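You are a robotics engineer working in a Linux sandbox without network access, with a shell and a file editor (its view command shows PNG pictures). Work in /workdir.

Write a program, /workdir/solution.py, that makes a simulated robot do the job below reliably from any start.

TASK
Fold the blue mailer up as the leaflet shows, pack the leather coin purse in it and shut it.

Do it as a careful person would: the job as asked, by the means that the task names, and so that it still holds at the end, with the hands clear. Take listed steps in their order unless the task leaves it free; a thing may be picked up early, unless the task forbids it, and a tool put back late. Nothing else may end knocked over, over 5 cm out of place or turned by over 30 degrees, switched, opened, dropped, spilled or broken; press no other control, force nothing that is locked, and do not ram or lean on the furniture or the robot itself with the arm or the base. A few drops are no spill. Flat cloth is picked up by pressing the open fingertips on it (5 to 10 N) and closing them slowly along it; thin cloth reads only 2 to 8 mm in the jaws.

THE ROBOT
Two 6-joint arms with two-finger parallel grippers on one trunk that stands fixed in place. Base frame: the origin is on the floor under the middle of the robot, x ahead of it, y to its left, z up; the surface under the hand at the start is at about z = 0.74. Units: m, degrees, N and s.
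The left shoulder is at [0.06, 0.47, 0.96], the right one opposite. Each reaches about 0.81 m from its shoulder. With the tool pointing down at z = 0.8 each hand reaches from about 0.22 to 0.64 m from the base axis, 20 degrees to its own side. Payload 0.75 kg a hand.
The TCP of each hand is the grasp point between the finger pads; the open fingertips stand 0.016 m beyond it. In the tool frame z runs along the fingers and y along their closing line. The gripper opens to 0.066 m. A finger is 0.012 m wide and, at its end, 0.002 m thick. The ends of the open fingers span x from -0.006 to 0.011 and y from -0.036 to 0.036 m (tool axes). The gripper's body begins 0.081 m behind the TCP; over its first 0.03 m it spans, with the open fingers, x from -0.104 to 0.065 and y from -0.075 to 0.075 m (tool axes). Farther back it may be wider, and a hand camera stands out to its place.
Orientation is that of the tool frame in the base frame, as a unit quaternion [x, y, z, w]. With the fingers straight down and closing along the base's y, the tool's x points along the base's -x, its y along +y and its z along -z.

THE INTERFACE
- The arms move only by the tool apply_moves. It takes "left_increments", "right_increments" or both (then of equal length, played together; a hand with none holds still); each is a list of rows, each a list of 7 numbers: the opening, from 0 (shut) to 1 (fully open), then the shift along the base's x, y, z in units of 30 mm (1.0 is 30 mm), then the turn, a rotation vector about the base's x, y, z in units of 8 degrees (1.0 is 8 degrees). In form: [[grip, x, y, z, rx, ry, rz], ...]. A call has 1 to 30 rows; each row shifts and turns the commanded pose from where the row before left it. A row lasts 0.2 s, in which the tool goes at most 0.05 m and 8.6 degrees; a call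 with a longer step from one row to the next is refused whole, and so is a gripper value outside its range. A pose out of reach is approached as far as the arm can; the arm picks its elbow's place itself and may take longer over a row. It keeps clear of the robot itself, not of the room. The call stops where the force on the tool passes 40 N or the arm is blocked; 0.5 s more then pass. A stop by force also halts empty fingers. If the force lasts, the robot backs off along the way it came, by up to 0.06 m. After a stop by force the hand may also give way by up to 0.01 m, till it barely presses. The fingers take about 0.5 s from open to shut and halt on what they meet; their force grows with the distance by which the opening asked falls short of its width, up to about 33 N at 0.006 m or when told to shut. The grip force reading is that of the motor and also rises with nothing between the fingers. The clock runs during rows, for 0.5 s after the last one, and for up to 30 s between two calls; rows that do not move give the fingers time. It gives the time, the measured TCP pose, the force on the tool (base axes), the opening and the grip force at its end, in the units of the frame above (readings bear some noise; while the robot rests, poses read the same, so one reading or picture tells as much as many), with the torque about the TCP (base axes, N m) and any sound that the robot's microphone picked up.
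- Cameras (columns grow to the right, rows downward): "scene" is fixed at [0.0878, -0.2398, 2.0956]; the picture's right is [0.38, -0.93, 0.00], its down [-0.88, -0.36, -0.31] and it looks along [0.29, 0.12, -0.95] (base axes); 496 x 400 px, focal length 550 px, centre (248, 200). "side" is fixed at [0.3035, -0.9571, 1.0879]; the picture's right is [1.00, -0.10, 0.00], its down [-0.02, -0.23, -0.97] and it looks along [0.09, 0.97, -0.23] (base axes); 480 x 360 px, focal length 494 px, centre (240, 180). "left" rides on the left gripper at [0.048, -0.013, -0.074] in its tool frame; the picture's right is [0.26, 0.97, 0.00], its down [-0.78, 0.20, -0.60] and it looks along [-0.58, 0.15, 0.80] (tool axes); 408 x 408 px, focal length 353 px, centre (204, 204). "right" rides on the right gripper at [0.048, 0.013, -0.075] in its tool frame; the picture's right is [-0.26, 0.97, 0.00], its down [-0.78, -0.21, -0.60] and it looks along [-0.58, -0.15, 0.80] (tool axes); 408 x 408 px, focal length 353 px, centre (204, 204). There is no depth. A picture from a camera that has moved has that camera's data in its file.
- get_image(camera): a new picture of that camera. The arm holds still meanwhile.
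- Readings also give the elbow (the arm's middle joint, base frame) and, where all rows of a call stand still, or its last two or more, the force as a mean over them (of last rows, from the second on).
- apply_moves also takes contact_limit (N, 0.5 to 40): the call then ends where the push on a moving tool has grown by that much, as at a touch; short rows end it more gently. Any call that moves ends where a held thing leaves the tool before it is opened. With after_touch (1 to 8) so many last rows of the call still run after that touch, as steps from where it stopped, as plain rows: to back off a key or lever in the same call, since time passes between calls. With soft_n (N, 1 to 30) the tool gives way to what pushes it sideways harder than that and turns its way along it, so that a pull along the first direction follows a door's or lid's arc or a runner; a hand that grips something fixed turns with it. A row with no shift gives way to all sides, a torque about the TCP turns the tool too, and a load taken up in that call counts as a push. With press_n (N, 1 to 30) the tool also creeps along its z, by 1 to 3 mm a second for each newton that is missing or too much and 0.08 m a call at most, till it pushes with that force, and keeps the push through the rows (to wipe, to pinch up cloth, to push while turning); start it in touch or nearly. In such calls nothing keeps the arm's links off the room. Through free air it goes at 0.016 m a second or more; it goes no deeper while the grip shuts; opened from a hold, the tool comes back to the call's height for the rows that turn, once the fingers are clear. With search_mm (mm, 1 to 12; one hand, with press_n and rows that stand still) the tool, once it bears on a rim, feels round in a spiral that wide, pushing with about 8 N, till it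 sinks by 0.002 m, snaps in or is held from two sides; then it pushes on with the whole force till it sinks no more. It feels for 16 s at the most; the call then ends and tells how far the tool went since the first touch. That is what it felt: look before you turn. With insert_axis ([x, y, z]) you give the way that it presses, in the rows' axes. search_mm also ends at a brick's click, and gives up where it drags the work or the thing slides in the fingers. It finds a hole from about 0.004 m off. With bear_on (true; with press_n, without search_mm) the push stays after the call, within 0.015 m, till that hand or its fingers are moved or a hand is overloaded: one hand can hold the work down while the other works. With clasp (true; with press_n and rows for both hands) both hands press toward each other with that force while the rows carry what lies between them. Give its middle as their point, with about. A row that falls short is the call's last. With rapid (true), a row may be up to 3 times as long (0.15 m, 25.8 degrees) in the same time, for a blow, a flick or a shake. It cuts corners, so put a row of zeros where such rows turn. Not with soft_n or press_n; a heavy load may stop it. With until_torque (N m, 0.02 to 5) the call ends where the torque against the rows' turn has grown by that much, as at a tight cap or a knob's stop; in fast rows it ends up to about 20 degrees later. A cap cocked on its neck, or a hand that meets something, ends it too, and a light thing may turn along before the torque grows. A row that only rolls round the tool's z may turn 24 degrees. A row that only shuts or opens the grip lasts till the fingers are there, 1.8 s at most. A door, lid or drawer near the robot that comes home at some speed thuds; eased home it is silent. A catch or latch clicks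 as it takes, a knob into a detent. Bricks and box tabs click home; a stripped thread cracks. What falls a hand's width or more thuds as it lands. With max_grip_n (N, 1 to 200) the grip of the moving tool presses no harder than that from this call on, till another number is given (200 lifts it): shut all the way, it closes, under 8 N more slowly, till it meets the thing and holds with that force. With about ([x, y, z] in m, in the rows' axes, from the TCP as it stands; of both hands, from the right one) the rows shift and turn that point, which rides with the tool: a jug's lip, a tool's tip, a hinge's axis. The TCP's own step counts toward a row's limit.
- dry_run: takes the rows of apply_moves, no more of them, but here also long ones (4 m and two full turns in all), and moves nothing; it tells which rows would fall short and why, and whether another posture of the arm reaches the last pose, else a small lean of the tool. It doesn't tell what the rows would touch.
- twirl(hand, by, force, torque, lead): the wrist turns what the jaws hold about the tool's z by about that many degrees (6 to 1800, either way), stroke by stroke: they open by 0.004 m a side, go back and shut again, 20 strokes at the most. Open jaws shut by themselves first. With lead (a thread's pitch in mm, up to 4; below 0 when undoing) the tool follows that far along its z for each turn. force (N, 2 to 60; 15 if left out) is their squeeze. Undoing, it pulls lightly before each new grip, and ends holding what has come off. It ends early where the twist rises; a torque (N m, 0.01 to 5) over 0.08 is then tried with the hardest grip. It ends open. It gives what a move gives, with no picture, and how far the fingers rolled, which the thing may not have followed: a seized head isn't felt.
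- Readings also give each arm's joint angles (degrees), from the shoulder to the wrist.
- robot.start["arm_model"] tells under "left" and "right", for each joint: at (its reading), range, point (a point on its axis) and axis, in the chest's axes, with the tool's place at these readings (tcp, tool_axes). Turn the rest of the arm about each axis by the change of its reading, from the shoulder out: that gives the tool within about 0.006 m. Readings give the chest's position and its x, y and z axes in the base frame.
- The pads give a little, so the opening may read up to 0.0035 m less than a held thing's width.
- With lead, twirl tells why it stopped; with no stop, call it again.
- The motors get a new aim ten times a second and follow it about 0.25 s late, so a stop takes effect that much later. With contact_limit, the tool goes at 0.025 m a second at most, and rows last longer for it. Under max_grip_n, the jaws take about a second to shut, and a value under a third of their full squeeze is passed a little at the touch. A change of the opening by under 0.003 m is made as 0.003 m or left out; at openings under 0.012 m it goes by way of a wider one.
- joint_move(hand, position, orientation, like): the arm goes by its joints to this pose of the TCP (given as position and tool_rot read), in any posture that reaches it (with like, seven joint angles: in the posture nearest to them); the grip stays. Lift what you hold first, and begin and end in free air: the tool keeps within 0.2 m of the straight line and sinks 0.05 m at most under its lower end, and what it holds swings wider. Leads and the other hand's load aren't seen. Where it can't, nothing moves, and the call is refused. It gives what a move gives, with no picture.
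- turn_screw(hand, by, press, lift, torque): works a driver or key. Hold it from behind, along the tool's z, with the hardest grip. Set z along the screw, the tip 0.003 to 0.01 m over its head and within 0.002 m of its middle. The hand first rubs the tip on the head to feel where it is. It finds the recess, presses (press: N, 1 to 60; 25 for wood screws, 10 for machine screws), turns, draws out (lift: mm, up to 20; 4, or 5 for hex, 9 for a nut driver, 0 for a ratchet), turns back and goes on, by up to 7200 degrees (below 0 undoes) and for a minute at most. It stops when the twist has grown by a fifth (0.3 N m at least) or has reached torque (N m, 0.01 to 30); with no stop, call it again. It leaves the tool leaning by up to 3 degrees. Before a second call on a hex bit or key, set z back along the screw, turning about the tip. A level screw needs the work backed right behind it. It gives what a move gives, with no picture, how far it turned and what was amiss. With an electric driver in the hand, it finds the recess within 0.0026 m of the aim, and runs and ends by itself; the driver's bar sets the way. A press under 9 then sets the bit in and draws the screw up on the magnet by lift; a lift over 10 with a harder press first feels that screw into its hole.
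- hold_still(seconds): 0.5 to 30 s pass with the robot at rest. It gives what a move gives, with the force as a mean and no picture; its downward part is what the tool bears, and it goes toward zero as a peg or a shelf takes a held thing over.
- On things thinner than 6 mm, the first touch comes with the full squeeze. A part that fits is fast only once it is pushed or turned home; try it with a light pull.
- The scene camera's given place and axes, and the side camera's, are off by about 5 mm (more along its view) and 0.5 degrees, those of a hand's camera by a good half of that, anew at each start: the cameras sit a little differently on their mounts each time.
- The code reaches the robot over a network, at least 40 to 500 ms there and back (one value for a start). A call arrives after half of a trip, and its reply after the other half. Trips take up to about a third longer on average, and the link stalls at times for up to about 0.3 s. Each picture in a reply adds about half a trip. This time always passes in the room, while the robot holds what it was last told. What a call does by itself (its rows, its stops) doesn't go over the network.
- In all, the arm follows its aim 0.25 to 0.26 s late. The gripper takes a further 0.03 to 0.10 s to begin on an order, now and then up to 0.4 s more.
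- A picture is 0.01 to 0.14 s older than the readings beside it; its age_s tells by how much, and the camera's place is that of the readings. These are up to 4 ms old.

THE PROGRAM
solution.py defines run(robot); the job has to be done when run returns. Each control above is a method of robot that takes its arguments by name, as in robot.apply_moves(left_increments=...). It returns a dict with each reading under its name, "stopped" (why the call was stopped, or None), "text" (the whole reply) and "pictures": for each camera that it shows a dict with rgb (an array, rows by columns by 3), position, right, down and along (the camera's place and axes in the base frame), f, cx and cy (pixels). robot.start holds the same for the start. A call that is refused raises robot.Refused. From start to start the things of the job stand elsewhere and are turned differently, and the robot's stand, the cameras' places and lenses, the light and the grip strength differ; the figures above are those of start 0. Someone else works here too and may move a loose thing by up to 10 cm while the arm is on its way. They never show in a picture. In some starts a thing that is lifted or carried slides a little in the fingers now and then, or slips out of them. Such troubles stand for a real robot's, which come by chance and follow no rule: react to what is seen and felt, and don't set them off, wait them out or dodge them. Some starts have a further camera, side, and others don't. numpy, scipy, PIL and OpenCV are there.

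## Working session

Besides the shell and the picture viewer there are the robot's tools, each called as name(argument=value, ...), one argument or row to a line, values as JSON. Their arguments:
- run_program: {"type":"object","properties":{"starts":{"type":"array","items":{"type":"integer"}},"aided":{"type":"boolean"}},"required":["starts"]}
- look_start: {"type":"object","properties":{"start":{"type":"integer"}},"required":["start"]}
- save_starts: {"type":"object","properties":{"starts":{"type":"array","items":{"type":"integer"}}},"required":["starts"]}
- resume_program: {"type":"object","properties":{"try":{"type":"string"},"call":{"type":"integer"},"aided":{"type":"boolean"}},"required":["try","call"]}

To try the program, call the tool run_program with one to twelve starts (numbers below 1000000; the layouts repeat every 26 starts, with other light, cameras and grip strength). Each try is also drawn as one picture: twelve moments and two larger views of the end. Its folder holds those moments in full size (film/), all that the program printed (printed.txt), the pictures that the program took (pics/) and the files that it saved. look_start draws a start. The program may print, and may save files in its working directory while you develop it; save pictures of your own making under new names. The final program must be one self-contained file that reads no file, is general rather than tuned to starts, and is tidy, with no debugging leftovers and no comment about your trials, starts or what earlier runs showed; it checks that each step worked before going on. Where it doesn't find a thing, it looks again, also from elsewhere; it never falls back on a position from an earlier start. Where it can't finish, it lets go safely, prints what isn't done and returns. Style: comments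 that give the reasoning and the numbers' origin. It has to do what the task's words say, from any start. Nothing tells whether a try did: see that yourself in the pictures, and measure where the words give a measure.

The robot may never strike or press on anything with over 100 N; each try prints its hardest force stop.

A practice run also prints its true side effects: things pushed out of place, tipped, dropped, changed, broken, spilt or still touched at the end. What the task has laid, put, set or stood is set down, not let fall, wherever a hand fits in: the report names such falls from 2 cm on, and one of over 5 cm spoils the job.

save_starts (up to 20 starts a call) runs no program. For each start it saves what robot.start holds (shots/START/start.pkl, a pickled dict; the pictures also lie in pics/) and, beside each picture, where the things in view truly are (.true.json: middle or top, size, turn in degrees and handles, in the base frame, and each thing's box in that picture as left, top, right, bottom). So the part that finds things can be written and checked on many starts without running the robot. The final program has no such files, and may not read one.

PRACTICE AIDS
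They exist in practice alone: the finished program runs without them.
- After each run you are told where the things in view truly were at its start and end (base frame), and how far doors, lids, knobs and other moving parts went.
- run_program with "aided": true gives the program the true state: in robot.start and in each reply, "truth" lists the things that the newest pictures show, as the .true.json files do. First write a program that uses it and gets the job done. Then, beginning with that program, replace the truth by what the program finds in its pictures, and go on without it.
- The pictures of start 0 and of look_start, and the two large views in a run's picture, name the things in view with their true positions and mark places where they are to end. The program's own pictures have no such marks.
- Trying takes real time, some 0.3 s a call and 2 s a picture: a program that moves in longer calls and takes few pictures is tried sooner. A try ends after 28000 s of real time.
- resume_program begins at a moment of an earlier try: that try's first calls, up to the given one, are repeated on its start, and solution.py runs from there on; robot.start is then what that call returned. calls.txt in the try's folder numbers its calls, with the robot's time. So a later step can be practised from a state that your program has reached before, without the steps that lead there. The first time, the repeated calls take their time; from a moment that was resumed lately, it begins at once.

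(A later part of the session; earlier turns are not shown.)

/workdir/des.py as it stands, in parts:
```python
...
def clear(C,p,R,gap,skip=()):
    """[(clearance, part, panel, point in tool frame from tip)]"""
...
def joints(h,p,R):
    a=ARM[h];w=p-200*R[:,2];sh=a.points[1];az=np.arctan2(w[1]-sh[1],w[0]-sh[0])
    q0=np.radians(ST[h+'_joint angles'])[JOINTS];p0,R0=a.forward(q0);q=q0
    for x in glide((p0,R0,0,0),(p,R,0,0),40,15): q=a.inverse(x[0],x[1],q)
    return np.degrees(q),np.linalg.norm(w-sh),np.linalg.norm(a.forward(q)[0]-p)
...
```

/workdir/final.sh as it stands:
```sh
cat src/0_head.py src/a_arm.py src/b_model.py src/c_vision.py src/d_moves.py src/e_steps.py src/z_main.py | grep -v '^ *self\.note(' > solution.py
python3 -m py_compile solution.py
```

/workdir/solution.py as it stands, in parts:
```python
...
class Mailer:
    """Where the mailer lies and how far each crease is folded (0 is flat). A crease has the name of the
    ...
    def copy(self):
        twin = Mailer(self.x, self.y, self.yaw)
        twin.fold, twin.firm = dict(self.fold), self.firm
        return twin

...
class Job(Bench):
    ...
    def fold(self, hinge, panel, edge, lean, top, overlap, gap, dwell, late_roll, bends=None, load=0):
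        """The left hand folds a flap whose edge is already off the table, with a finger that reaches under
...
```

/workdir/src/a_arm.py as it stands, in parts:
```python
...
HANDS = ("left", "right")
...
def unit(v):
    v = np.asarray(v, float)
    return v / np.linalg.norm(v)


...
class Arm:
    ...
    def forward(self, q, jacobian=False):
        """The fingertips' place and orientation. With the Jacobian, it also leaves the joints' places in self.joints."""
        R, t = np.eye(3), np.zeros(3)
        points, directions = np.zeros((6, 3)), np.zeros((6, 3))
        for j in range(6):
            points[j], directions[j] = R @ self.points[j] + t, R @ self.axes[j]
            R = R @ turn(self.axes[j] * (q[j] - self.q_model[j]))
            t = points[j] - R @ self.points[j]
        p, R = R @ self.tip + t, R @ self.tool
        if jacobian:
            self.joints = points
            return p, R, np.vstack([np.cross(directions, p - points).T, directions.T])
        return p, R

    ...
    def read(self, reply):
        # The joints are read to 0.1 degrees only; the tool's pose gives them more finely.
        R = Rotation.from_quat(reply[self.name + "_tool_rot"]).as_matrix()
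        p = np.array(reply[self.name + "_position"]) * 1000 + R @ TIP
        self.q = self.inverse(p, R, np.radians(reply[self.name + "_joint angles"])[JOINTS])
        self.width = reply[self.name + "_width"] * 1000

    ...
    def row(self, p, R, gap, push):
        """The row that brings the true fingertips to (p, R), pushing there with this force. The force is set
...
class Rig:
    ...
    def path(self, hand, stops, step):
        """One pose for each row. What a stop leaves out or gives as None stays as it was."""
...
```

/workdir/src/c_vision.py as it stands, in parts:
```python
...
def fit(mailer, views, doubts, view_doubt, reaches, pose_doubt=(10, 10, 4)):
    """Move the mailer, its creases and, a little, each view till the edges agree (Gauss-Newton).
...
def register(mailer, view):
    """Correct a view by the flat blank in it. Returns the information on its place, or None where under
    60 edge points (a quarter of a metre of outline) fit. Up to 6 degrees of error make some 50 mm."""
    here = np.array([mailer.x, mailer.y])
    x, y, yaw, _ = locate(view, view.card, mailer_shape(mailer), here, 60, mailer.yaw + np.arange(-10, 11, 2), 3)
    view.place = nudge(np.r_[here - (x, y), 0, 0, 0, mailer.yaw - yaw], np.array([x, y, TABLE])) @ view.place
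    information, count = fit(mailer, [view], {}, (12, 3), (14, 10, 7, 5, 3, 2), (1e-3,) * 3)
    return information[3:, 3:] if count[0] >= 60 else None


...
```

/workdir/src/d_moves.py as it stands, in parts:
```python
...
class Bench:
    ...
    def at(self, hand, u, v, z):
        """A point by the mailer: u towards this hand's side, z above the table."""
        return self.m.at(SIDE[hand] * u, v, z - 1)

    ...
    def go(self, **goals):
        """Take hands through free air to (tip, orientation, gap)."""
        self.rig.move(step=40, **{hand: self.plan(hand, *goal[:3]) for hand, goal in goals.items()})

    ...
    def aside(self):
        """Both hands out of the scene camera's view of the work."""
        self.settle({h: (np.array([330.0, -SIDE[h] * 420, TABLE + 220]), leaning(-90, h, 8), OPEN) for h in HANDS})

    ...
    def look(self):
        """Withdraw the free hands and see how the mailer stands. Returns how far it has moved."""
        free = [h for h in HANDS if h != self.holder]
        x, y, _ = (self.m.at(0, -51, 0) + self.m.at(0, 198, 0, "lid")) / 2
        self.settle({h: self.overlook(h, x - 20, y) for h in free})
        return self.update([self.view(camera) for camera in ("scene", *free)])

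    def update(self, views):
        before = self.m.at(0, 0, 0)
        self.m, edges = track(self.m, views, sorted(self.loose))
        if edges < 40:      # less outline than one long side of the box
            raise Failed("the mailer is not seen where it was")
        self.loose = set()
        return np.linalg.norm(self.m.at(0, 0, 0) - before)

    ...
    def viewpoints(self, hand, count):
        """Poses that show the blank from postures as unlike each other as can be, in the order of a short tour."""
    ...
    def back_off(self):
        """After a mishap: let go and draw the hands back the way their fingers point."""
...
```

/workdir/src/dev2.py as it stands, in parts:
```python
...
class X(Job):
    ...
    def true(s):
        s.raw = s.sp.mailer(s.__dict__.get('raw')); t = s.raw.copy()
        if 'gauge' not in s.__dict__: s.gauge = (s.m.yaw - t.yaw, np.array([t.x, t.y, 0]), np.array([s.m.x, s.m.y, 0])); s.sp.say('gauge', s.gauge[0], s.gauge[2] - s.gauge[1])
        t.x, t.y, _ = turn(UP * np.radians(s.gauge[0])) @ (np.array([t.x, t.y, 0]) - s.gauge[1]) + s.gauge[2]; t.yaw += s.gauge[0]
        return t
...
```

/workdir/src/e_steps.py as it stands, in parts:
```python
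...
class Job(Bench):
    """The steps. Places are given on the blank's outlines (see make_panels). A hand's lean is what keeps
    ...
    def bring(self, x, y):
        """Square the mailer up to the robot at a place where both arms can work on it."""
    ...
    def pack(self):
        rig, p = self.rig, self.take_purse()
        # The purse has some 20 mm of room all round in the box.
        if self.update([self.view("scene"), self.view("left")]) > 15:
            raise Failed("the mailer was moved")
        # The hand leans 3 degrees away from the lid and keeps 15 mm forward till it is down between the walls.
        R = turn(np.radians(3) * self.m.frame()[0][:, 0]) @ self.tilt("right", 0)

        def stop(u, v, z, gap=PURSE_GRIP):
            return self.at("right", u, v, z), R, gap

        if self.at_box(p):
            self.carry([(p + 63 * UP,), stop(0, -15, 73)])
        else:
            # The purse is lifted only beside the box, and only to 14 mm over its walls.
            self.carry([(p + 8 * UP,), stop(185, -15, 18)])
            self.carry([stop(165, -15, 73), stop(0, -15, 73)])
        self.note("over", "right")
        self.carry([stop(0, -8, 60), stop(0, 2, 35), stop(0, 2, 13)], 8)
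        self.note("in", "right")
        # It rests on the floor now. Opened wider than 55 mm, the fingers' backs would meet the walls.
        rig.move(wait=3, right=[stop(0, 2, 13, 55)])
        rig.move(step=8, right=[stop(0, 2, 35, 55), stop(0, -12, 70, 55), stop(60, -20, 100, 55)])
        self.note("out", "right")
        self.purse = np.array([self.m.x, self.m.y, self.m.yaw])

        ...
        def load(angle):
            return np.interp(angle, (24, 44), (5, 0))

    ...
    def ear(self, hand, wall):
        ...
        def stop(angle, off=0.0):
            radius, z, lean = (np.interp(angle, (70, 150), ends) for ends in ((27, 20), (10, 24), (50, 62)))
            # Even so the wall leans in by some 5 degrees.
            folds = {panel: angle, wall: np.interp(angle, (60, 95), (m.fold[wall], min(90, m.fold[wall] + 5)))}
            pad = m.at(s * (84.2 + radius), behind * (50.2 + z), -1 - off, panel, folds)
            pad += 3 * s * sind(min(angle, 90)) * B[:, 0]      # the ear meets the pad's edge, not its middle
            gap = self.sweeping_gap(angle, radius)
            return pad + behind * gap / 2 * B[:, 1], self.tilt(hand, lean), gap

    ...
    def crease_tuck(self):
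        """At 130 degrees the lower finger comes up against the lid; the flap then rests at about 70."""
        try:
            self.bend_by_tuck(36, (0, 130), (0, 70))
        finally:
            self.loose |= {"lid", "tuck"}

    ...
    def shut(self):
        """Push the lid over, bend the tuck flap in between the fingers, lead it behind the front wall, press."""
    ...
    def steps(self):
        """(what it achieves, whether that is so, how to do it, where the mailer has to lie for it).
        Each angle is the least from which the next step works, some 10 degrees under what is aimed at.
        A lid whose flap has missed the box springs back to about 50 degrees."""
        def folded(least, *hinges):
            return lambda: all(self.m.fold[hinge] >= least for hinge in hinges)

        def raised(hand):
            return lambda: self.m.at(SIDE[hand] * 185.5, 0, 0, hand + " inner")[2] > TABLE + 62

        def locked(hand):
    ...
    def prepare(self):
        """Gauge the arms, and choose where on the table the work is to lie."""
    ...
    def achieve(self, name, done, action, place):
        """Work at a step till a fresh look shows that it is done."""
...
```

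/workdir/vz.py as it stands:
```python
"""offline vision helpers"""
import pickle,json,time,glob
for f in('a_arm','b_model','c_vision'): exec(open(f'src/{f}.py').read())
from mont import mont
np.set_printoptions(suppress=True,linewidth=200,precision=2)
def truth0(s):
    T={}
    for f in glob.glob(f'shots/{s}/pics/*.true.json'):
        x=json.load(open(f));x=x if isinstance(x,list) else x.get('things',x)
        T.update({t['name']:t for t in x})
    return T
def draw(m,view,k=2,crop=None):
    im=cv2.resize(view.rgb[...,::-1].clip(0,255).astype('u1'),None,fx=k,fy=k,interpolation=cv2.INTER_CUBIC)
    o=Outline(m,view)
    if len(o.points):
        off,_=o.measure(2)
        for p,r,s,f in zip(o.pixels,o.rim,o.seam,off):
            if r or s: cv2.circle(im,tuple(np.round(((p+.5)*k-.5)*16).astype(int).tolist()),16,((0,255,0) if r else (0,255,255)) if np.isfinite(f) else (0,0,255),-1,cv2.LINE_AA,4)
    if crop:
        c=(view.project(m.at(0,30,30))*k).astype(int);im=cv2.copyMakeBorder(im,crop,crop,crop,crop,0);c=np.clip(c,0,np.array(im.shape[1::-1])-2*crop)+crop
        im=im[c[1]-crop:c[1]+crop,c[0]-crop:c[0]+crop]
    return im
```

```bash
cd /workdir && python3 - <<'E'
import re
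def sub(f,a,b):
    s=open(f).read(); assert s.count(a)==1,(f,a,s.count(a)); open(f,'w').write(s.replace(a,b))
e='src/e_steps.py'
sub(e,'"""At 130 degrees the lower finger comes up against the lid; the flap then rests at about 70."""','"""Held at 130 degrees, the flap rests at about 70, from where a finger can bend it in for shutting."""')
sub(e,'The purse has some 20 mm of room all round in the box.','The purse has only about 25 mm of room all round in the box, so that has to be where it was.')
sub(e,'Each angle is the least from which the next step works, some 10 degrees under what is aimed at.','Each angle lies some 10 degrees under what the step aims at, and is still enough for the next step.')
sub(e,"# the ear meets the pad's edge, not its middle","# the fingertip's corner is 3 mm ahead of its middle")
sub('src/c_vision.py','''60 edge points (a quarter of a metre of outline) fit. Up to 6 degrees of error make some 50 mm."""''','''60 edge points (270 mm of outline) fit. The search goes 60 mm, as 6 degrees of error make some 40."""''')
sub('src/d_moves.py','# less outline than one long side of the box','# about as much outline as one long side of the box')
sub('src/a_arm.py','''"""The fingertips' place and orientation. With the Jacobian, it also leaves the joints' places in self.joints."""''','''"""The fingertips' place and orientation. Asked for the Jacobian, it also sets self.joints to their places."""''')
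sub('src/a_arm.py','''Asked for the Jacobian, it also sets self.joints to their places."""''','''With the Jacobian, self.joints gets the joints' places."""''')
E
cat > src/z_main.py <<'E'


def run(robot):
    job, undone = Job(robot), ["the mailer found, folded, packed and shut"]
    try:
        job.prepare()
        steps = job.steps()
        for k, step in enumerate(steps):
            undone = [name for name, *_ in steps[k:]]
            job.achieve(*step)
        print("The mailer is folded, packed and shut.")
    except Exception as mishap:
        # Whatever the reason, the hands must not be left holding or pressing anything.
        print(f"Stopped: {mishap}. Not done: {'; '.join(undone)}.")
        job.back_off()
E
sh final.sh
cat > eq.py <<'E'
"""same rows and same vision from two builds?"""
import sys,pickle,json,glob,numpy as np
def build(f):
    g={}; exec(open(f).read(),g)
    exec('''
class FakeRobot:
    Refused=ZeroDivisionError
    def __init__(s,st): s.start=st; s.log=[]
    def hold_still(s,**k): s.log.append([k["seconds"]]*7)
class FakeRig(Rig):
    def jump(s,h,*a): s.arm[h].exact=True
    def move(s,step=20.,wait=0,touch=None,carrying=0,**stops):
        s.clicks+=1
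        paths={h:s.path(h,v,step) for h,v in stops.items()}
        for k in range(max(map(len,paths.values()))+wait):
            for h,p in paths.items():
                a=s.arm[h];t=p[min(k,len(p)-1)];s.robot.log.append(a.row(*t));a.q=a.aim.copy();a.width=48 if t[2]>30 else 2
class D(Job):
    def __init__(s,st,T):
        r=FakeRobot(st);Job.__init__(s,r);s.rig=FakeRig(r);s.arm=s.rig.arm
        b,p=T['blue mailer'],T['leather coin purse'];s.m=Mailer(*np.array(b['centre'][:2])*1000,b['yaw']);s.purse=np.r_[np.array(p['centre'][:2])*1000,p['yaw']]
        s.leaflet=np.array([(600,y,740.) for y in range(-200,300,5)])
    def view(s,c): return None
    def update(s,v): return 0
    def survey(s):
        s.aside()
        for h in HANDS:
            for p in s.viewpoints(h,3): s.go(**{h:p})
            s.aside()
    def spot_purse(s,*a): return s.purse
    def draw_purse(s): Job.draw_purse(s);s.purse=s.purse+75*np.r_[unit(np.array([60,-470])-s.purse[:2]),0]
''',g); return g
A,B=build(sys.argv[1]),build('solution.py')
for n in sys.argv[2:]:
    st=pickle.load(open(f'shots/{n}/start.pkl','rb')); T={t['name']:t for f in glob.glob(f'shots/{n}/pics/000_*.true.json') for t in json.load(open(f))['things']}
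    J=[g['D'](st,T) for g in (A,B)]
    for j in J: j.prepare()
    S=[j.steps() for j in J]
    for k in range(18):
        for j,s in zip(J,S):
            name,done,action,place=s[k]
            if place: j.bring(*place)
            action(); j.look()
        a,b=(np.array(j.rig.robot.log) for j in J)
        d=np.abs(a-b).max() if a.shape==b.shape else (a.shape,b.shape)
        if not isinstance(d,float) or d>0: print(n,k,name,d)
        for j in J: j.rig.robot.log.clear()
    print(n,'compared')
E
python3 eq.py bak/final_pre_tidy.py 3 8
```

```text
3 10 the left wall rolled and locked 0.004545454545454547
3 11 the right wall rolled and locked 0.004545454545454547
3 compared
8 10 the left wall rolled and locked 0.004545454545454547
8 11 the right wall rolled and locked 0.004545454545454547
8 compared
```

```bash
cd /workdir && cat ev.py | head -30
```

```text
"""tracker evaluation: python3 ev.py [-q] RUN[:a-b] ..."""
exec(open('vz.py').read())
import pickle,sys,time,os
def loads(fn):
    L=[]
    with open(fn,'rb') as f:
        while True:
            try: L.append(pickle.load(f))
            except EOFError: return L
def cases(run):
    fn=f'/tmp/cases_{run}.pkl'
    if not os.path.exists(fn):
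        log={r[0]:r[3] for r in loads(f'runs/{run}/log.pkl')[1:]};K=loads(f'runs/{run}/looks.pkl')
        for k in K: k['pics']=[log[n]['pictures'][cam] for cam,n,_ in k['views']];k['n']=k['views'][-1][1]
        pickle.dump(K,open(fn,'wb'))
    return pickle.load(open(fn,'rb'))
def mk(d):
    m=Mailer(0,0,0);m.__dict__.update(d);m.fold=dict(m.fold);return m
def views(k):
    V=[]
    for (cam,n,place),p in zip(k['views'],k['pics']): v=View(p,np.eye(4));v.place=place.copy();V.append(v)
    return V
ab=lambda n:''.join(w[0] for w in n.split()).upper() if ' ' in n else n
def one(a):
    run,a0,a1=a;out=[];E=[]
    for k in cases(run):
        if not a0<=k['n']<=a1 or not k['truth']: continue
        t=mk(k['truth']);b=mk(k['before']);m,e=track(b,views(k),k['loose'])[:2]
        d={n:m.fold[n]-t.fold[n] for n in m.fold}
        for h in HANDS:
```

```bash
cd /workdir && cat > eq2.py <<'E'
import sys,pickle,numpy as np
def build(f):
    g={}; exec(open(f).read(),g); return g
def loads(fn):
    L=[]
    with open(fn,'rb') as f:
        while True:
            try: L.append(pickle.load(f))
            except EOFError: return L
G=[build(sys.argv[1]),build('solution.py')]
run='069_start2'
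log={r[0]:r[3] for r in loads(f'runs/{run}/log.pkl')[1:]};K=loads(f'runs/{run}/looks.pkl')
for k in K[::7]:
    out=[]
    for g in G:
        V=[]
        for cam,n,place in k['views']:
            v=g['View'](log[n]['pictures'][cam],np.eye(4)); v.place=place.copy(); V.append(v)
        m=g['Mailer'](0,0,0); m.__dict__.update(k['before']); m.fold=dict(m.fold)
        m,e=g['track'](m,V,k['loose']); out.append(np.r_[m.x,m.y,m.yaw,list(m.fold.values()),e])
    print(k['views'][0][1],np.abs(out[0]-out[1]).max().round(4),end=' | ')
E
python3 eq2.py bak/final_pre_tidy.py; grep -n -i -E 'note|trial|earlier|start [0-9]|debug|truth' solution.py; sed -n 1,16p solution.py; cp -r src bak/src_070
```

```text
53 0.0 | 137 0.0 | 205 0.0 | 258 0.0 | 339 0.0 | 408 0.0 | 474 0.0 | """Fold the blue mailer from its flat blank, pack the coin purse in it and shut it.

The order is the leaflet's: long walls up, ears in, side walls up, side walls rolled over the ears and
locked, tuck flap and wings folded, lid shut. The purse goes in just before the lid comes down.

The card is modelled as stiff panels on springy creases. The flat blank first serves as a gauge for
the arms' and cameras' errors. From then on one hand holds the work while the other folds, mostly by
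pushing a crease well past its mark so that it springs back to it. After each step the model is fitted
to fresh pictures, and the step is repeated until they show that it is done.

Lengths are in mm, forces in N and angles in degrees, except for joint angles and rotation vectors,
which are in radians. Only the calls to the robot use metres.
"""
import re
from copy import copy
from functools import lru_cache, partial
```

run_program(
  starts=[2600,2603,2605,2607,2609,2611,2613,2615,2617,2618,2620,2621],
  aided=false,
)

```text
start 2600: the program ran to its end; ended at 1023 s after 469 calls; force stops 0; side effects: none; picture: runs/073_start2600/film.png
truly, at the start (base frame, m): blue mailer middle [0.323, -0.042, 0.741], turned -115.0 degrees; leather coin purse middle [0.514, -0.305, 0.752], turned 37.0 degrees; blue mailer inside top [0.327, -0.043, 0.742], turned -115.0 degrees; blue mailer left front ear middle [0.3, 0.085, 0.741], turned to -0.0 degrees (shut 90.0, open 0.0); blue mailer front wall middle [0.255, -0.011, 0.741], turned to 0.0 degrees (shut 90.0, open 0.0); blue mailer left outer wall middle [0.369, 0.059, 0.741], turned to -0.0 degrees (shut 90.0, open 0.0); blue mailer left wall top middle [0.38, 0.083, 0.741], turned to -0.0 degrees (shut 90.0, open 0.0); blue mailer left inner wall middle [0.391, 0.107, 0.741], turned to 0.0 degrees (shut 90.0, open 0.0); blue mailer right lid wing middle [0.42, -0.19, 0.741], turned to 0.0 degrees (shut 90.0, open 0.0); blue mailer left back ear middle [0.434, 0.024, 0.741], turned to 0.0 degrees (shut 90.0, open 0.0); blue mailer back wall middle [0.391, -0.073, 0.741], turned to -0.0 degrees (shut 90.0, open 0.0); blue mailer right front ear middle [0.212, -0.108, 0.741], turned to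 -0.0 degrees (shut 90.0, open 0.0); blue mailer right back ear middle [0.345, -0.169, 0.741], turned to 0.0 degrees (shut 90.0, open 0.0); blue mailer right outer wall middle [0.277, -0.143, 0.741], turned to -0.0 degrees (shut 90.0, open 0.0); blue mailer right inner wall middle [0.255, -0.19, 0.741], turned to 0.0 degrees (shut 90.0, open 0.0); blue mailer right wall top middle [0.266, -0.167, 0.741], turned to 0.0 degrees (shut 90.0, open 0.0)
truly, at the end (base frame, m): blue mailer middle [0.417, 0.003, 0.741], turned -85.0 degrees; leather coin purse middle [0.418, 0.004, 0.754], turned 94.0 degrees; blue mailer inside top [0.421, 0.004, 0.742], turned -85.0 degrees; blue mailer left wall top middle [0.41, 0.088, 0.789], turned to 84.7 degrees (shut 90.0, open 0.0); blue mailer right wall top middle [0.424, -0.081, 0.789], turned to 94.1 degrees (shut 90.0, open 0.0); blue mailer left front ear middle [0.381, 0.085, 0.764], turned to 89.4 degrees (shut 90.0, open 0.0); blue mailer right front ear middle [0.394, -0.083, 0.764], turned to 89.4 degrees (shut 90.0, open 0.0); blue mailer left outer wall middle [0.41, 0.09, 0.765], turned to 89.4 degrees (shut 90.0, open 0.0); blue mailer left inner wall middle [0.41, 0.084, 0.766], turned to 94.4 degrees (shut 90.0, open 0.0); blue mailer left lid wing middle [0.41, 0.078, 0.77], turned to 96.4 degrees (shut 90.0, open 0.0); blue mailer right outer wall middle [0.424, -0.084, 0.765], turned to 89.4 degrees (shut 90.0, open 0.0); blue mailer right inner wall middle [0.423, -0.078, 0.765], turned to 85.0 degrees (shut 90.0, open 0.0); blue mailer right lid wing middle [0.423, -0.073, 0.769], turned to 93.6 degrees (shut 90.0, open 0.0); blue mailer left back ear middle [0.439, 0.09, 0.763], turned to 89.4 degrees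 (shut 90.0, open 0.0); blue mailer right back ear middle [0.452, -0.078, 0.763], turned to 89.4 degrees (shut 90.0, open 0.0); blue mailer lid middle [0.417, 0.003, 0.787], turned to 91.4 degrees (shut 90.0, open 0.0)
truly, parts that move: blue mailer left front ear turns from 90 (shut) to 0 (open) degrees: -0 at the start, -9.1 to 146.6 on the way, 89.4 at the end; blue mailer front wall turns from 90 (shut) to 0 (open) degrees: 0 at the start, 0 to 142.6 on the way, 89.5 at the end; blue mailer left outer wall turns from 90 (shut) to 0 (open) degrees: -0 at the start, -0 to 90.8 on the way, 89.4 at the end; blue mailer left wall top turns from 90 (shut) to 0 (open) degrees: -0 at the start, -0.1 to 97.6 on the way, 84.7 at the end; blue mailer left inner wall turns from 90 (shut) to 0 (open) degrees: 0 at the start, -1.1 to 110 on the way, 94.4 at the end; blue mailer right lid wing turns from 90 (shut) to 0 (open) degrees: 0 at the start, -14.7 to 159.5 on the way, 93.6 at the end; blue mailer left back ear turns from 90 (shut) to 0 (open) degrees: 0 at the start, -12.1 to 148.8 on the way, 89.4 at the end; blue mailer back wall turns from 90 (shut) to 0 (open) degrees: -0 at the start, -0 to 91.6 on the way, 89.3 at the end
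The mailer is folded, packed and shut.

start 2603: the program ran to its end; ended at 1168 s after 502 calls; force stops 0; side effects: none; picture: runs/073_start2603/film.png
truly, at the start (base frame, m): blue mailer middle [0.441, 0.15, 0.741], turned -82.0 degrees; leather coin purse middle [0.605, -0.085, 0.752], turned -3.0 degrees; blue mailer inside top [0.445, 0.151, 0.742], turned -82.0 degrees; blue mailer left outer wall middle [0.425, 0.26, 0.741], turned to -0.0 degrees (shut 90.0, open 0.0); blue mailer right front ear middle [0.384, 0.035, 0.741], turned to -0.0 degrees (shut 90.0, open 0.0); blue mailer left wall top middle [0.421, 0.287, 0.741], turned to -0.0 degrees (shut 90.0, open 0.0); blue mailer left front ear middle [0.353, 0.245, 0.741], turned to -0.0 degrees (shut 90.0, open 0.0); blue mailer left inner wall middle [0.418, 0.312, 0.741], turned to 0.0 degrees (shut 90.0, open 0.0); blue mailer right inner wall middle [0.465, -0.011, 0.741], turned to 0.0 degrees (shut 90.0, open 0.0); blue mailer left back ear middle [0.499, 0.266, 0.741], turned to 0.0 degrees (shut 90.0, open 0.0); blue mailer right wall top middle [0.462, 0.014, 0.741], turned to 0.0 degrees (shut 90.0, open 0.0); blue mailer right outer wall middle [0.458, 0.041, 0.741], turned to -0.0 degrees (shut 90.0, open 0.0); blue mailer front wall middle [0.368, 0.14, 0.741], turned to 0.0 degrees (shut 90.0, open 0.0); blue mailer back wall middle [0.516, 0.161, 0.741], turned to -0.0 degrees (shut 90.0, open 0.0); blue mailer left lid wing middle [0.576, 0.266, 0.741], turned to 0.0 degrees (shut 90.0, open 0.0); blue mailer right back ear middle [0.53, 0.056, 0.741], turned to 0.0 degrees (shut 90.0, open 0.0)
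truly, at the end (base frame, m): blue mailer middle [0.427, -0.004, 0.741], turned -84.0 degrees; leather coin purse middle [0.43, -0.01, 0.754], turned -86.0 degrees; blue mailer inside top [0.431, -0.004, 0.742], turned -84.0 degrees; blue mailer left wall top middle [0.419, 0.08, 0.789], turned to 85.6 degrees (shut 90.0, open 0.0); blue mailer left front ear middle [0.39, 0.077, 0.764], turned to 89.4 degrees (shut 90.0, open 0.0); blue mailer left outer wall middle [0.419, 0.082, 0.765], turned to 89.4 degrees (shut 90.0, open 0.0); blue mailer right wall top middle [0.436, -0.089, 0.789], turned to 92.8 degrees (shut 90.0, open 0.0); blue mailer left inner wall middle [0.419, 0.076, 0.766], turned to 93.5 degrees (shut 90.0, open 0.0); blue mailer right front ear middle [0.406, -0.091, 0.764], turned to 89.4 degrees (shut 90.0, open 0.0); blue mailer left lid wing middle [0.42, 0.071, 0.77], turned to 95.1 degrees (shut 90.0, open 0.0); blue mailer left back ear middle [0.448, 0.082, 0.763], turned to 89.4 degrees (shut 90.0, open 0.0); blue mailer right outer wall middle [0.436, -0.091, 0.765], turned to 89.4 degrees (shut 90.0, open 0.0); blue mailer right inner wall middle [0.435, -0.085, 0.765], turned to 86.4 degrees (shut 90.0, open 0.0); blue mailer right lid wing middle [0.435, -0.08, 0.769], turned to 93.8 degrees (shut 90.0, open 0.0); blue mailer right back ear middle [0.465, -0.086, 0.763], turned to 89.4 degrees (shut 90.0, open 0.0); blue mailer lid middle [0.428, -0.004, 0.787], turned to 91.4 degrees (shut 90.0, open 0.0)
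truly, parts that move: blue mailer left outer wall turns from 90 (shut) to 0 (open) degrees: -0 at the start, -0 to 90.9 on the way, 89.4 at the end; blue mailer right front ear turns from 90 (shut) to 0 (open) degrees: -0 at the start, -9.1 to 142.6 on the way, 89.4 at the end; blue mailer left wall top turns from 90 (shut) to 0 (open) degrees: -0 at the start, -0.1 to 98.1 on the way, 85.6 at the end; blue mailer left front ear turns from 90 (shut) to 0 (open) degrees: -0 at the start, -9.1 to 146.4 on the way, 89.4 at the end; blue mailer left inner wall turns from 90 (shut) to 0 (open) degrees: 0 at the start, -1.2 to 110 on the way, 93.5 at the end; blue mailer right inner wall turns from 90 (shut) to 0 (open) degrees: 0 at the start, 0 to 108 on the way, 86.4 at the end; blue mailer left back ear turns from 90 (shut) to 0 (open) degrees: 0 at the start, -11 to 148.4 on the way, 89.4 at the end; blue mailer right wall top turns from 90 (shut) to 0 (open) degrees: 0 at the start, -0.1 to 101.3 on the way, 92.8 at the end
The mailer is folded, packed and shut.

start 2605: the program ran to its end; ended at 1040 s after 492 calls; force stops 0; side effects: none; picture: runs/073_start2605/film.png
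truly, at the start (base frame, m): blue mailer middle [0.28, -0.02, 0.741], turned -99.0 degrees; leather coin purse middle [0.401, -0.249, 0.752], turned 108.0 degrees; blue mailer inside top [0.284, -0.021, 0.742], turned -99.0 degrees; blue mailer left back ear middle [0.368, 0.073, 0.741], turned to 0.0 degrees (shut 90.0, open 0.0); blue mailer back wall middle [0.354, -0.032, 0.741], turned to -0.0 degrees (shut 90.0, open 0.0); blue mailer left outer wall middle [0.297, 0.089, 0.741], turned to -0.0 degrees (shut 90.0, open 0.0); blue mailer left lid wing middle [0.443, 0.05, 0.741], turned to 0.0 degrees (shut 90.0, open 0.0); blue mailer lid middle [0.427, -0.043, 0.741], turned to -0.0 degrees (shut 90.0, open 0.0); blue mailer left wall top middle [0.301, 0.116, 0.741], turned to -0.0 degrees (shut 90.0, open 0.0); blue mailer left inner wall middle [0.305, 0.141, 0.741], turned to 0.0 degrees (shut 90.0, open 0.0); blue mailer left front ear middle [0.223, 0.096, 0.741], turned to -0.0 degrees (shut 90.0, open 0.0); blue mailer front wall middle [0.206, -0.009, 0.741], turned to 0.0 degrees (shut 90.0, open 0.0); blue mailer right back ear middle [0.336, -0.136, 0.741], turned to 0.0 degrees (shut 90.0, open 0.0); blue mailer tuck flap middle [0.496, -0.054, 0.741], turned to -0.0 degrees (shut 90.0, open 0.0); blue mailer right lid wing middle [0.414, -0.136, 0.741], turned to 0.0 degrees (shut 90.0, open 0.0); blue mailer right outer wall middle [0.263, -0.13, 0.741], turned to -0.0 degrees (shut 90.0, open 0.0)
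truly, at the end (base frame, m): blue mailer middle [0.4, -0.003, 0.741], turned -87.0 degrees; leather coin purse middle [0.402, -0.002, 0.754], turned 91.0 degrees; blue mailer inside top [0.404, -0.002, 0.742], turned -87.0 degrees; blue mailer left wall top middle [0.396, 0.082, 0.789], turned to 91.8 degrees (shut 90.0, open 0.0); blue mailer right wall top middle [0.404, -0.087, 0.788], turned to 95.6 degrees (shut 90.0, open 0.0); blue mailer left front ear middle [0.366, 0.08, 0.764], turned to 89.4 degrees (shut 90.0, open 0.0); blue mailer left outer wall middle [0.396, 0.085, 0.765], turned to 89.4 degrees (shut 90.0, open 0.0); blue mailer left inner wall middle [0.396, 0.079, 0.766], turned to 87.3 degrees (shut 90.0, open 0.0); blue mailer right outer wall middle [0.404, -0.09, 0.765], turned to 89.5 degrees (shut 90.0, open 0.0); blue mailer left lid wing middle [0.396, 0.073, 0.77], turned to 94.3 degrees (shut 90.0, open 0.0); blue mailer right inner wall middle [0.404, -0.084, 0.765], turned to 83.5 degrees (shut 90.0, open 0.0); blue mailer right lid wing middle [0.403, -0.078, 0.77], turned to 94.4 degrees (shut 90.0, open 0.0); blue mailer left back ear middle [0.425, 0.083, 0.763], turned to 89.4 degrees (shut 90.0, open 0.0); blue mailer right back ear middle [0.433, -0.085, 0.763], turned to 89.4 degrees (shut 90.0, open 0.0); blue mailer lid middle [0.4, -0.003, 0.787], turned to 91.4 degrees (shut 90.0, open 0.0); blue mailer front wall middle [0.348, -0.005, 0.765], turned to 89.4 degrees (shut 90.0, open 0.0)
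truly, parts that move: blue mailer left back ear turns from 90 (shut) to 0 (open) degrees: 0 at the start, -6.6 to 144.7 on the way, 89.4 at the end; blue mailer back wall turns from 90 (shut) to 0 (open) degrees: -0 at the start, -0 to 91.6 on the way, 89.4 at the end; blue mailer left outer wall turns from 90 (shut) to 0 (open) degrees: -0 at the start, -0 to 90.6 on the way, 89.4 at the end; blue mailer left lid wing turns from 90 (shut) to 0 (open) degrees: 0 at the start, -0.7 to 158.7 on the way, 94.3 at the end; blue mailer lid turns from 90 (shut) to 0 (open) degrees: -0 at the start, -58.8 to 91.5 on the way, 91.4 at the end; blue mailer left wall top turns from 90 (shut) to 0 (open) degrees: -0 at the start, -0.1 to 99 on the way, 91.8 at the end; blue mailer left inner wall turns from 90 (shut) to 0 (open) degrees: 0 at the start, -1.5 to 109.3 on the way, 87.3 at the end; blue mailer left front ear turns from 90 (shut) to 0 (open) degrees: -0 at the start, -8.5 to 141.7 on the way, 89.4 at the end
The mailer is folded, packed and shut.

start 2607: the program ran to its end; ended at 1169 s after 509 calls; force stops 1, the hardest at 40 N; side effects: none; picture: runs/073_start2607/film.png
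truly, at the start (base frame, m): blue mailer middle [0.302, 0.035, 0.741], turned -106.0 degrees; leather coin purse middle [0.328, -0.228, 0.752], turned -138.0 degrees; blue mailer inside top [0.306, 0.034, 0.742], turned -106.0 degrees; blue mailer right lid wing middle [0.421, -0.096, 0.741], turned to 0.0 degrees (shut 90.0, open 0.0); blue mailer right back ear middle [0.344, -0.087, 0.741], turned to 0.0 degrees (shut 90.0, open 0.0); blue mailer right inner wall middle [0.258, -0.122, 0.741], turned to 0.0 degrees (shut 90.0, open 0.0); blue mailer right wall top middle [0.265, -0.098, 0.741], turned to -0.0 degrees (shut 90.0, open 0.0); blue mailer right outer wall middle [0.272, -0.072, 0.741], turned to -0.0 degrees (shut 90.0, open 0.0); blue mailer left outer wall middle [0.332, 0.142, 0.741], turned to -0.0 degrees (shut 90.0, open 0.0); blue mailer left wall top middle [0.339, 0.168, 0.741], turned to -0.0 degrees (shut 90.0, open 0.0); blue mailer left back ear middle [0.401, 0.117, 0.741], turned to 0.0 degrees (shut 90.0, open 0.0); blue mailer left inner wall middle [0.346, 0.192, 0.741], turned to 0.0 degrees (shut 90.0, open 0.0); blue mailer back wall middle [0.374, 0.015, 0.741], turned to -0.0 degrees (shut 90.0, open 0.0); blue mailer left front ear middle [0.26, 0.157, 0.741], turned to -0.0 degrees (shut 90.0, open 0.0); blue mailer lid middle [0.445, -0.005, 0.741], turned to -0.0 degrees (shut 90.0, open 0.0); blue mailer front wall middle [0.23, 0.055, 0.741], turned to 0.0 degrees (shut 90.0, open 0.0)
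truly, at the end (base frame, m): blue mailer middle [0.409, 0.0, 0.741], turned -85.0 degrees; leather coin purse middle [0.412, 0.003, 0.754], turned -86.0 degrees; blue mailer inside top [0.413, 0.0, 0.742], turned -85.0 degrees; blue mailer left wall top middle [0.402, 0.084, 0.789], turned to 86.0 degrees (shut 90.0, open 0.0); blue mailer right wall top middle [0.417, -0.084, 0.789], turned to 93.9 degrees (shut 90.0, open 0.0); blue mailer left front ear middle [0.372, 0.081, 0.764], turned to 89.4 degrees (shut 90.0, open 0.0); blue mailer left outer wall middle [0.402, 0.087, 0.765], turned to 89.4 degrees (shut 90.0, open 0.0); blue mailer right front ear middle [0.387, -0.087, 0.764], turned to 89.4 degrees (shut 90.0, open 0.0); blue mailer left inner wall middle [0.402, 0.081, 0.766], turned to 93.1 degrees (shut 90.0, open 0.0); blue mailer left lid wing middle [0.402, 0.076, 0.77], turned to 93.6 degrees (shut 90.0, open 0.0); blue mailer right outer wall middle [0.417, -0.087, 0.765], turned to 89.4 degrees (shut 90.0, open 0.0); blue mailer left back ear middle [0.431, 0.087, 0.763], turned to 89.4 degrees (shut 90.0, open 0.0); blue mailer right inner wall middle [0.416, -0.081, 0.765], turned to 85.3 degrees (shut 90.0, open 0.0); blue mailer right lid wing middle [0.416, -0.075, 0.77], turned to 95.1 degrees (shut 90.0, open 0.0); blue mailer right back ear middle [0.445, -0.081, 0.763], turned to 89.4 degrees (shut 90.0, open 0.0); blue mailer lid middle [0.41, 0.0, 0.787], turned to 91.3 degrees (shut 90.0, open 0.0)
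truly, parts that move: blue mailer right lid wing turns from 90 (shut) to 0 (open) degrees: 0 at the start, -13.1 to 158.9 on the way, 95.1 at the end; blue mailer right back ear turns from 90 (shut) to 0 (open) degrees: 0 at the start, -10.9 to 147.5 on the way, 89.4 at the end; blue mailer right inner wall turns from 90 (shut) to 0 (open) degrees: 0 at the start, 0 to 110.2 on the way, 85.3 at the end; blue mailer right wall top turns from 90 (shut) to 0 (open) degrees: -0 at the start, -0.2 to 101.3 on the way, 93.9 at the end; blue mailer right outer wall turns from 90 (shut) to 0 (open) degrees: -0 at the start, -0.1 to 90.6 on the way, 89.4 at the end; blue mailer left outer wall turns from 90 (shut) to 0 (open) degrees: -0 at the start, -0 to 90.7 on the way, 89.4 at the end; blue mailer left wall top turns from 90 (shut) to 0 (open) degrees: -0 at the start, -0.3 to 100.9 on the way, 86 at the end; blue mailer left back ear turns from 90 (shut) to 0 (open) degrees: 0 at the start, -10.9 to 153 on the way, 89.4 at the end
While getting the lid off the table: the move was stopped in row 4 (right hand): the force on the tool passed its limit at 40 N (the readings are from after the stop); the commanded pose is now the measured one
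The mailer is folded, packed and shut.

start 2609: the program ran to its end; ended at 1373 s after 587 calls; force stops 1, the hardest at 40 N; side effects: none; picture: runs/073_start2609/film.png
truly, at the start (base frame, m): blue mailer middle [0.394, 0.106, 0.741], turned -79.0 degrees; leather coin purse middle [0.502, -0.195, 0.752], turned -26.0 degrees; blue mailer inside top [0.398, 0.106, 0.742], turned -79.0 degrees; blue mailer left outer wall middle [0.373, 0.215, 0.741], turned to -0.0 degrees (shut 90.0, open 0.0); blue mailer left wall top middle [0.368, 0.241, 0.741], turned to -0.0 degrees (shut 90.0, open 0.0); blue mailer left front ear middle [0.302, 0.196, 0.741], turned to -0.0 degrees (shut 90.0, open 0.0); blue mailer left inner wall middle [0.363, 0.266, 0.741], turned to 0.0 degrees (shut 90.0, open 0.0); blue mailer left back ear middle [0.446, 0.224, 0.741], turned to 0.0 degrees (shut 90.0, open 0.0); blue mailer front wall middle [0.321, 0.091, 0.741], turned to 0.0 degrees (shut 90.0, open 0.0); blue mailer back wall middle [0.468, 0.12, 0.741], turned to -0.0 degrees (shut 90.0, open 0.0); blue mailer left lid wing middle [0.524, 0.227, 0.741], turned to 0.0 degrees (shut 90.0, open 0.0); blue mailer right front ear middle [0.343, -0.013, 0.741], turned to -0.0 degrees (shut 90.0, open 0.0); blue mailer lid middle [0.54, 0.134, 0.741], turned to -0.0 degrees (shut 90.0, open 0.0); blue mailer right wall top middle [0.421, -0.029, 0.741], turned to 0.0 degrees (shut 90.0, open 0.0); blue mailer right inner wall middle [0.426, -0.055, 0.741], turned to 0.0 degrees (shut 90.0, open 0.0); blue mailer right outer wall middle [0.416, -0.003, 0.741], turned to -0.0 degrees (shut 90.0, open 0.0)
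truly, at the end (base frame, m): blue mailer middle [0.405, 0.008, 0.741], turned -87.0 degrees; leather coin purse middle [0.407, 0.01, 0.754], turned -88.0 degrees; blue mailer inside top [0.409, 0.009, 0.742], turned -87.0 degrees; blue mailer left wall top middle [0.402, 0.093, 0.789], turned to 85.6 degrees (shut 90.0, open 0.0); blue mailer right wall top middle [0.409, -0.076, 0.789], turned to 84.8 degrees (shut 90.0, open 0.0); blue mailer left front ear middle [0.372, 0.091, 0.764], turned to 89.4 degrees (shut 90.0, open 0.0); blue mailer left outer wall middle [0.402, 0.096, 0.765], turned to 89.4 degrees (shut 90.0, open 0.0); blue mailer right front ear middle [0.38, -0.077, 0.764], turned to 89.4 degrees (shut 90.0, open 0.0); blue mailer left inner wall middle [0.402, 0.09, 0.766], turned to 93.5 degrees (shut 90.0, open 0.0); blue mailer left lid wing middle [0.402, 0.084, 0.77], turned to 94.7 degrees (shut 90.0, open 0.0); blue mailer right outer wall middle [0.409, -0.079, 0.765], turned to 89.4 degrees (shut 90.0, open 0.0); blue mailer right inner wall middle [0.409, -0.073, 0.766], turned to 94.3 degrees (shut 90.0, open 0.0); blue mailer right lid wing middle [0.408, -0.068, 0.77], turned to 93.4 degrees (shut 90.0, open 0.0); blue mailer left back ear middle [0.431, 0.094, 0.763], turned to 89.4 degrees (shut 90.0, open 0.0); blue mailer right back ear middle [0.438, -0.075, 0.763], turned to 89.4 degrees (shut 90.0, open 0.0); blue mailer lid middle [0.406, 0.008, 0.787], turned to 91.3 degrees (shut 90.0, open 0.0)
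truly, parts that move: blue mailer left outer wall turns from 90 (shut) to 0 (open) degrees: -0 at the start, -0 to 90.5 on the way, 89.4 at the end; blue mailer left wall top turns from 90 (shut) to 0 (open) degrees: -0 at the start, -0.3 to 116.6 on the way, 85.6 at the end; blue mailer left front ear turns from 90 (shut) to 0 (open) degrees: -0 at the start, -10.4 to 145.7 on the way, 89.4 at the end; blue mailer left inner wall turns from 90 (shut) to 0 (open) degrees: 0 at the start, -10.6 to 109.7 on the way, 93.5 at the end; blue mailer left back ear turns from 90 (shut) to 0 (open) degrees: 0 at the start, -11.3 to 150.7 on the way, 89.4 at the end; blue mailer front wall turns from 90 (shut) to 0 (open) degrees: 0 at the start, 0 to 143.3 on the way, 89.4 at the end; blue mailer back wall turns from 90 (shut) to 0 (open) degrees: -0 at the start, -0 to 92.4 on the way, 89.6 at the end; blue mailer left lid wing turns from 90 (shut) to 0 (open) degrees: 0 at the start, -1.3 to 159.2 on the way, 94.7 at the end
While getting the left wall rolled and locked: the move was stopped in row 2 (left hand): the force on the tool passed its limit at 40 N (the readings are from after the stop); the commanded pose is now the measured one
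The mailer is folded, packed and shut.

start 2611: the program ran to its end; ended at 1093 s after 491 calls; force stops 0; side effects: none; picture: runs/073_start2611/film.png
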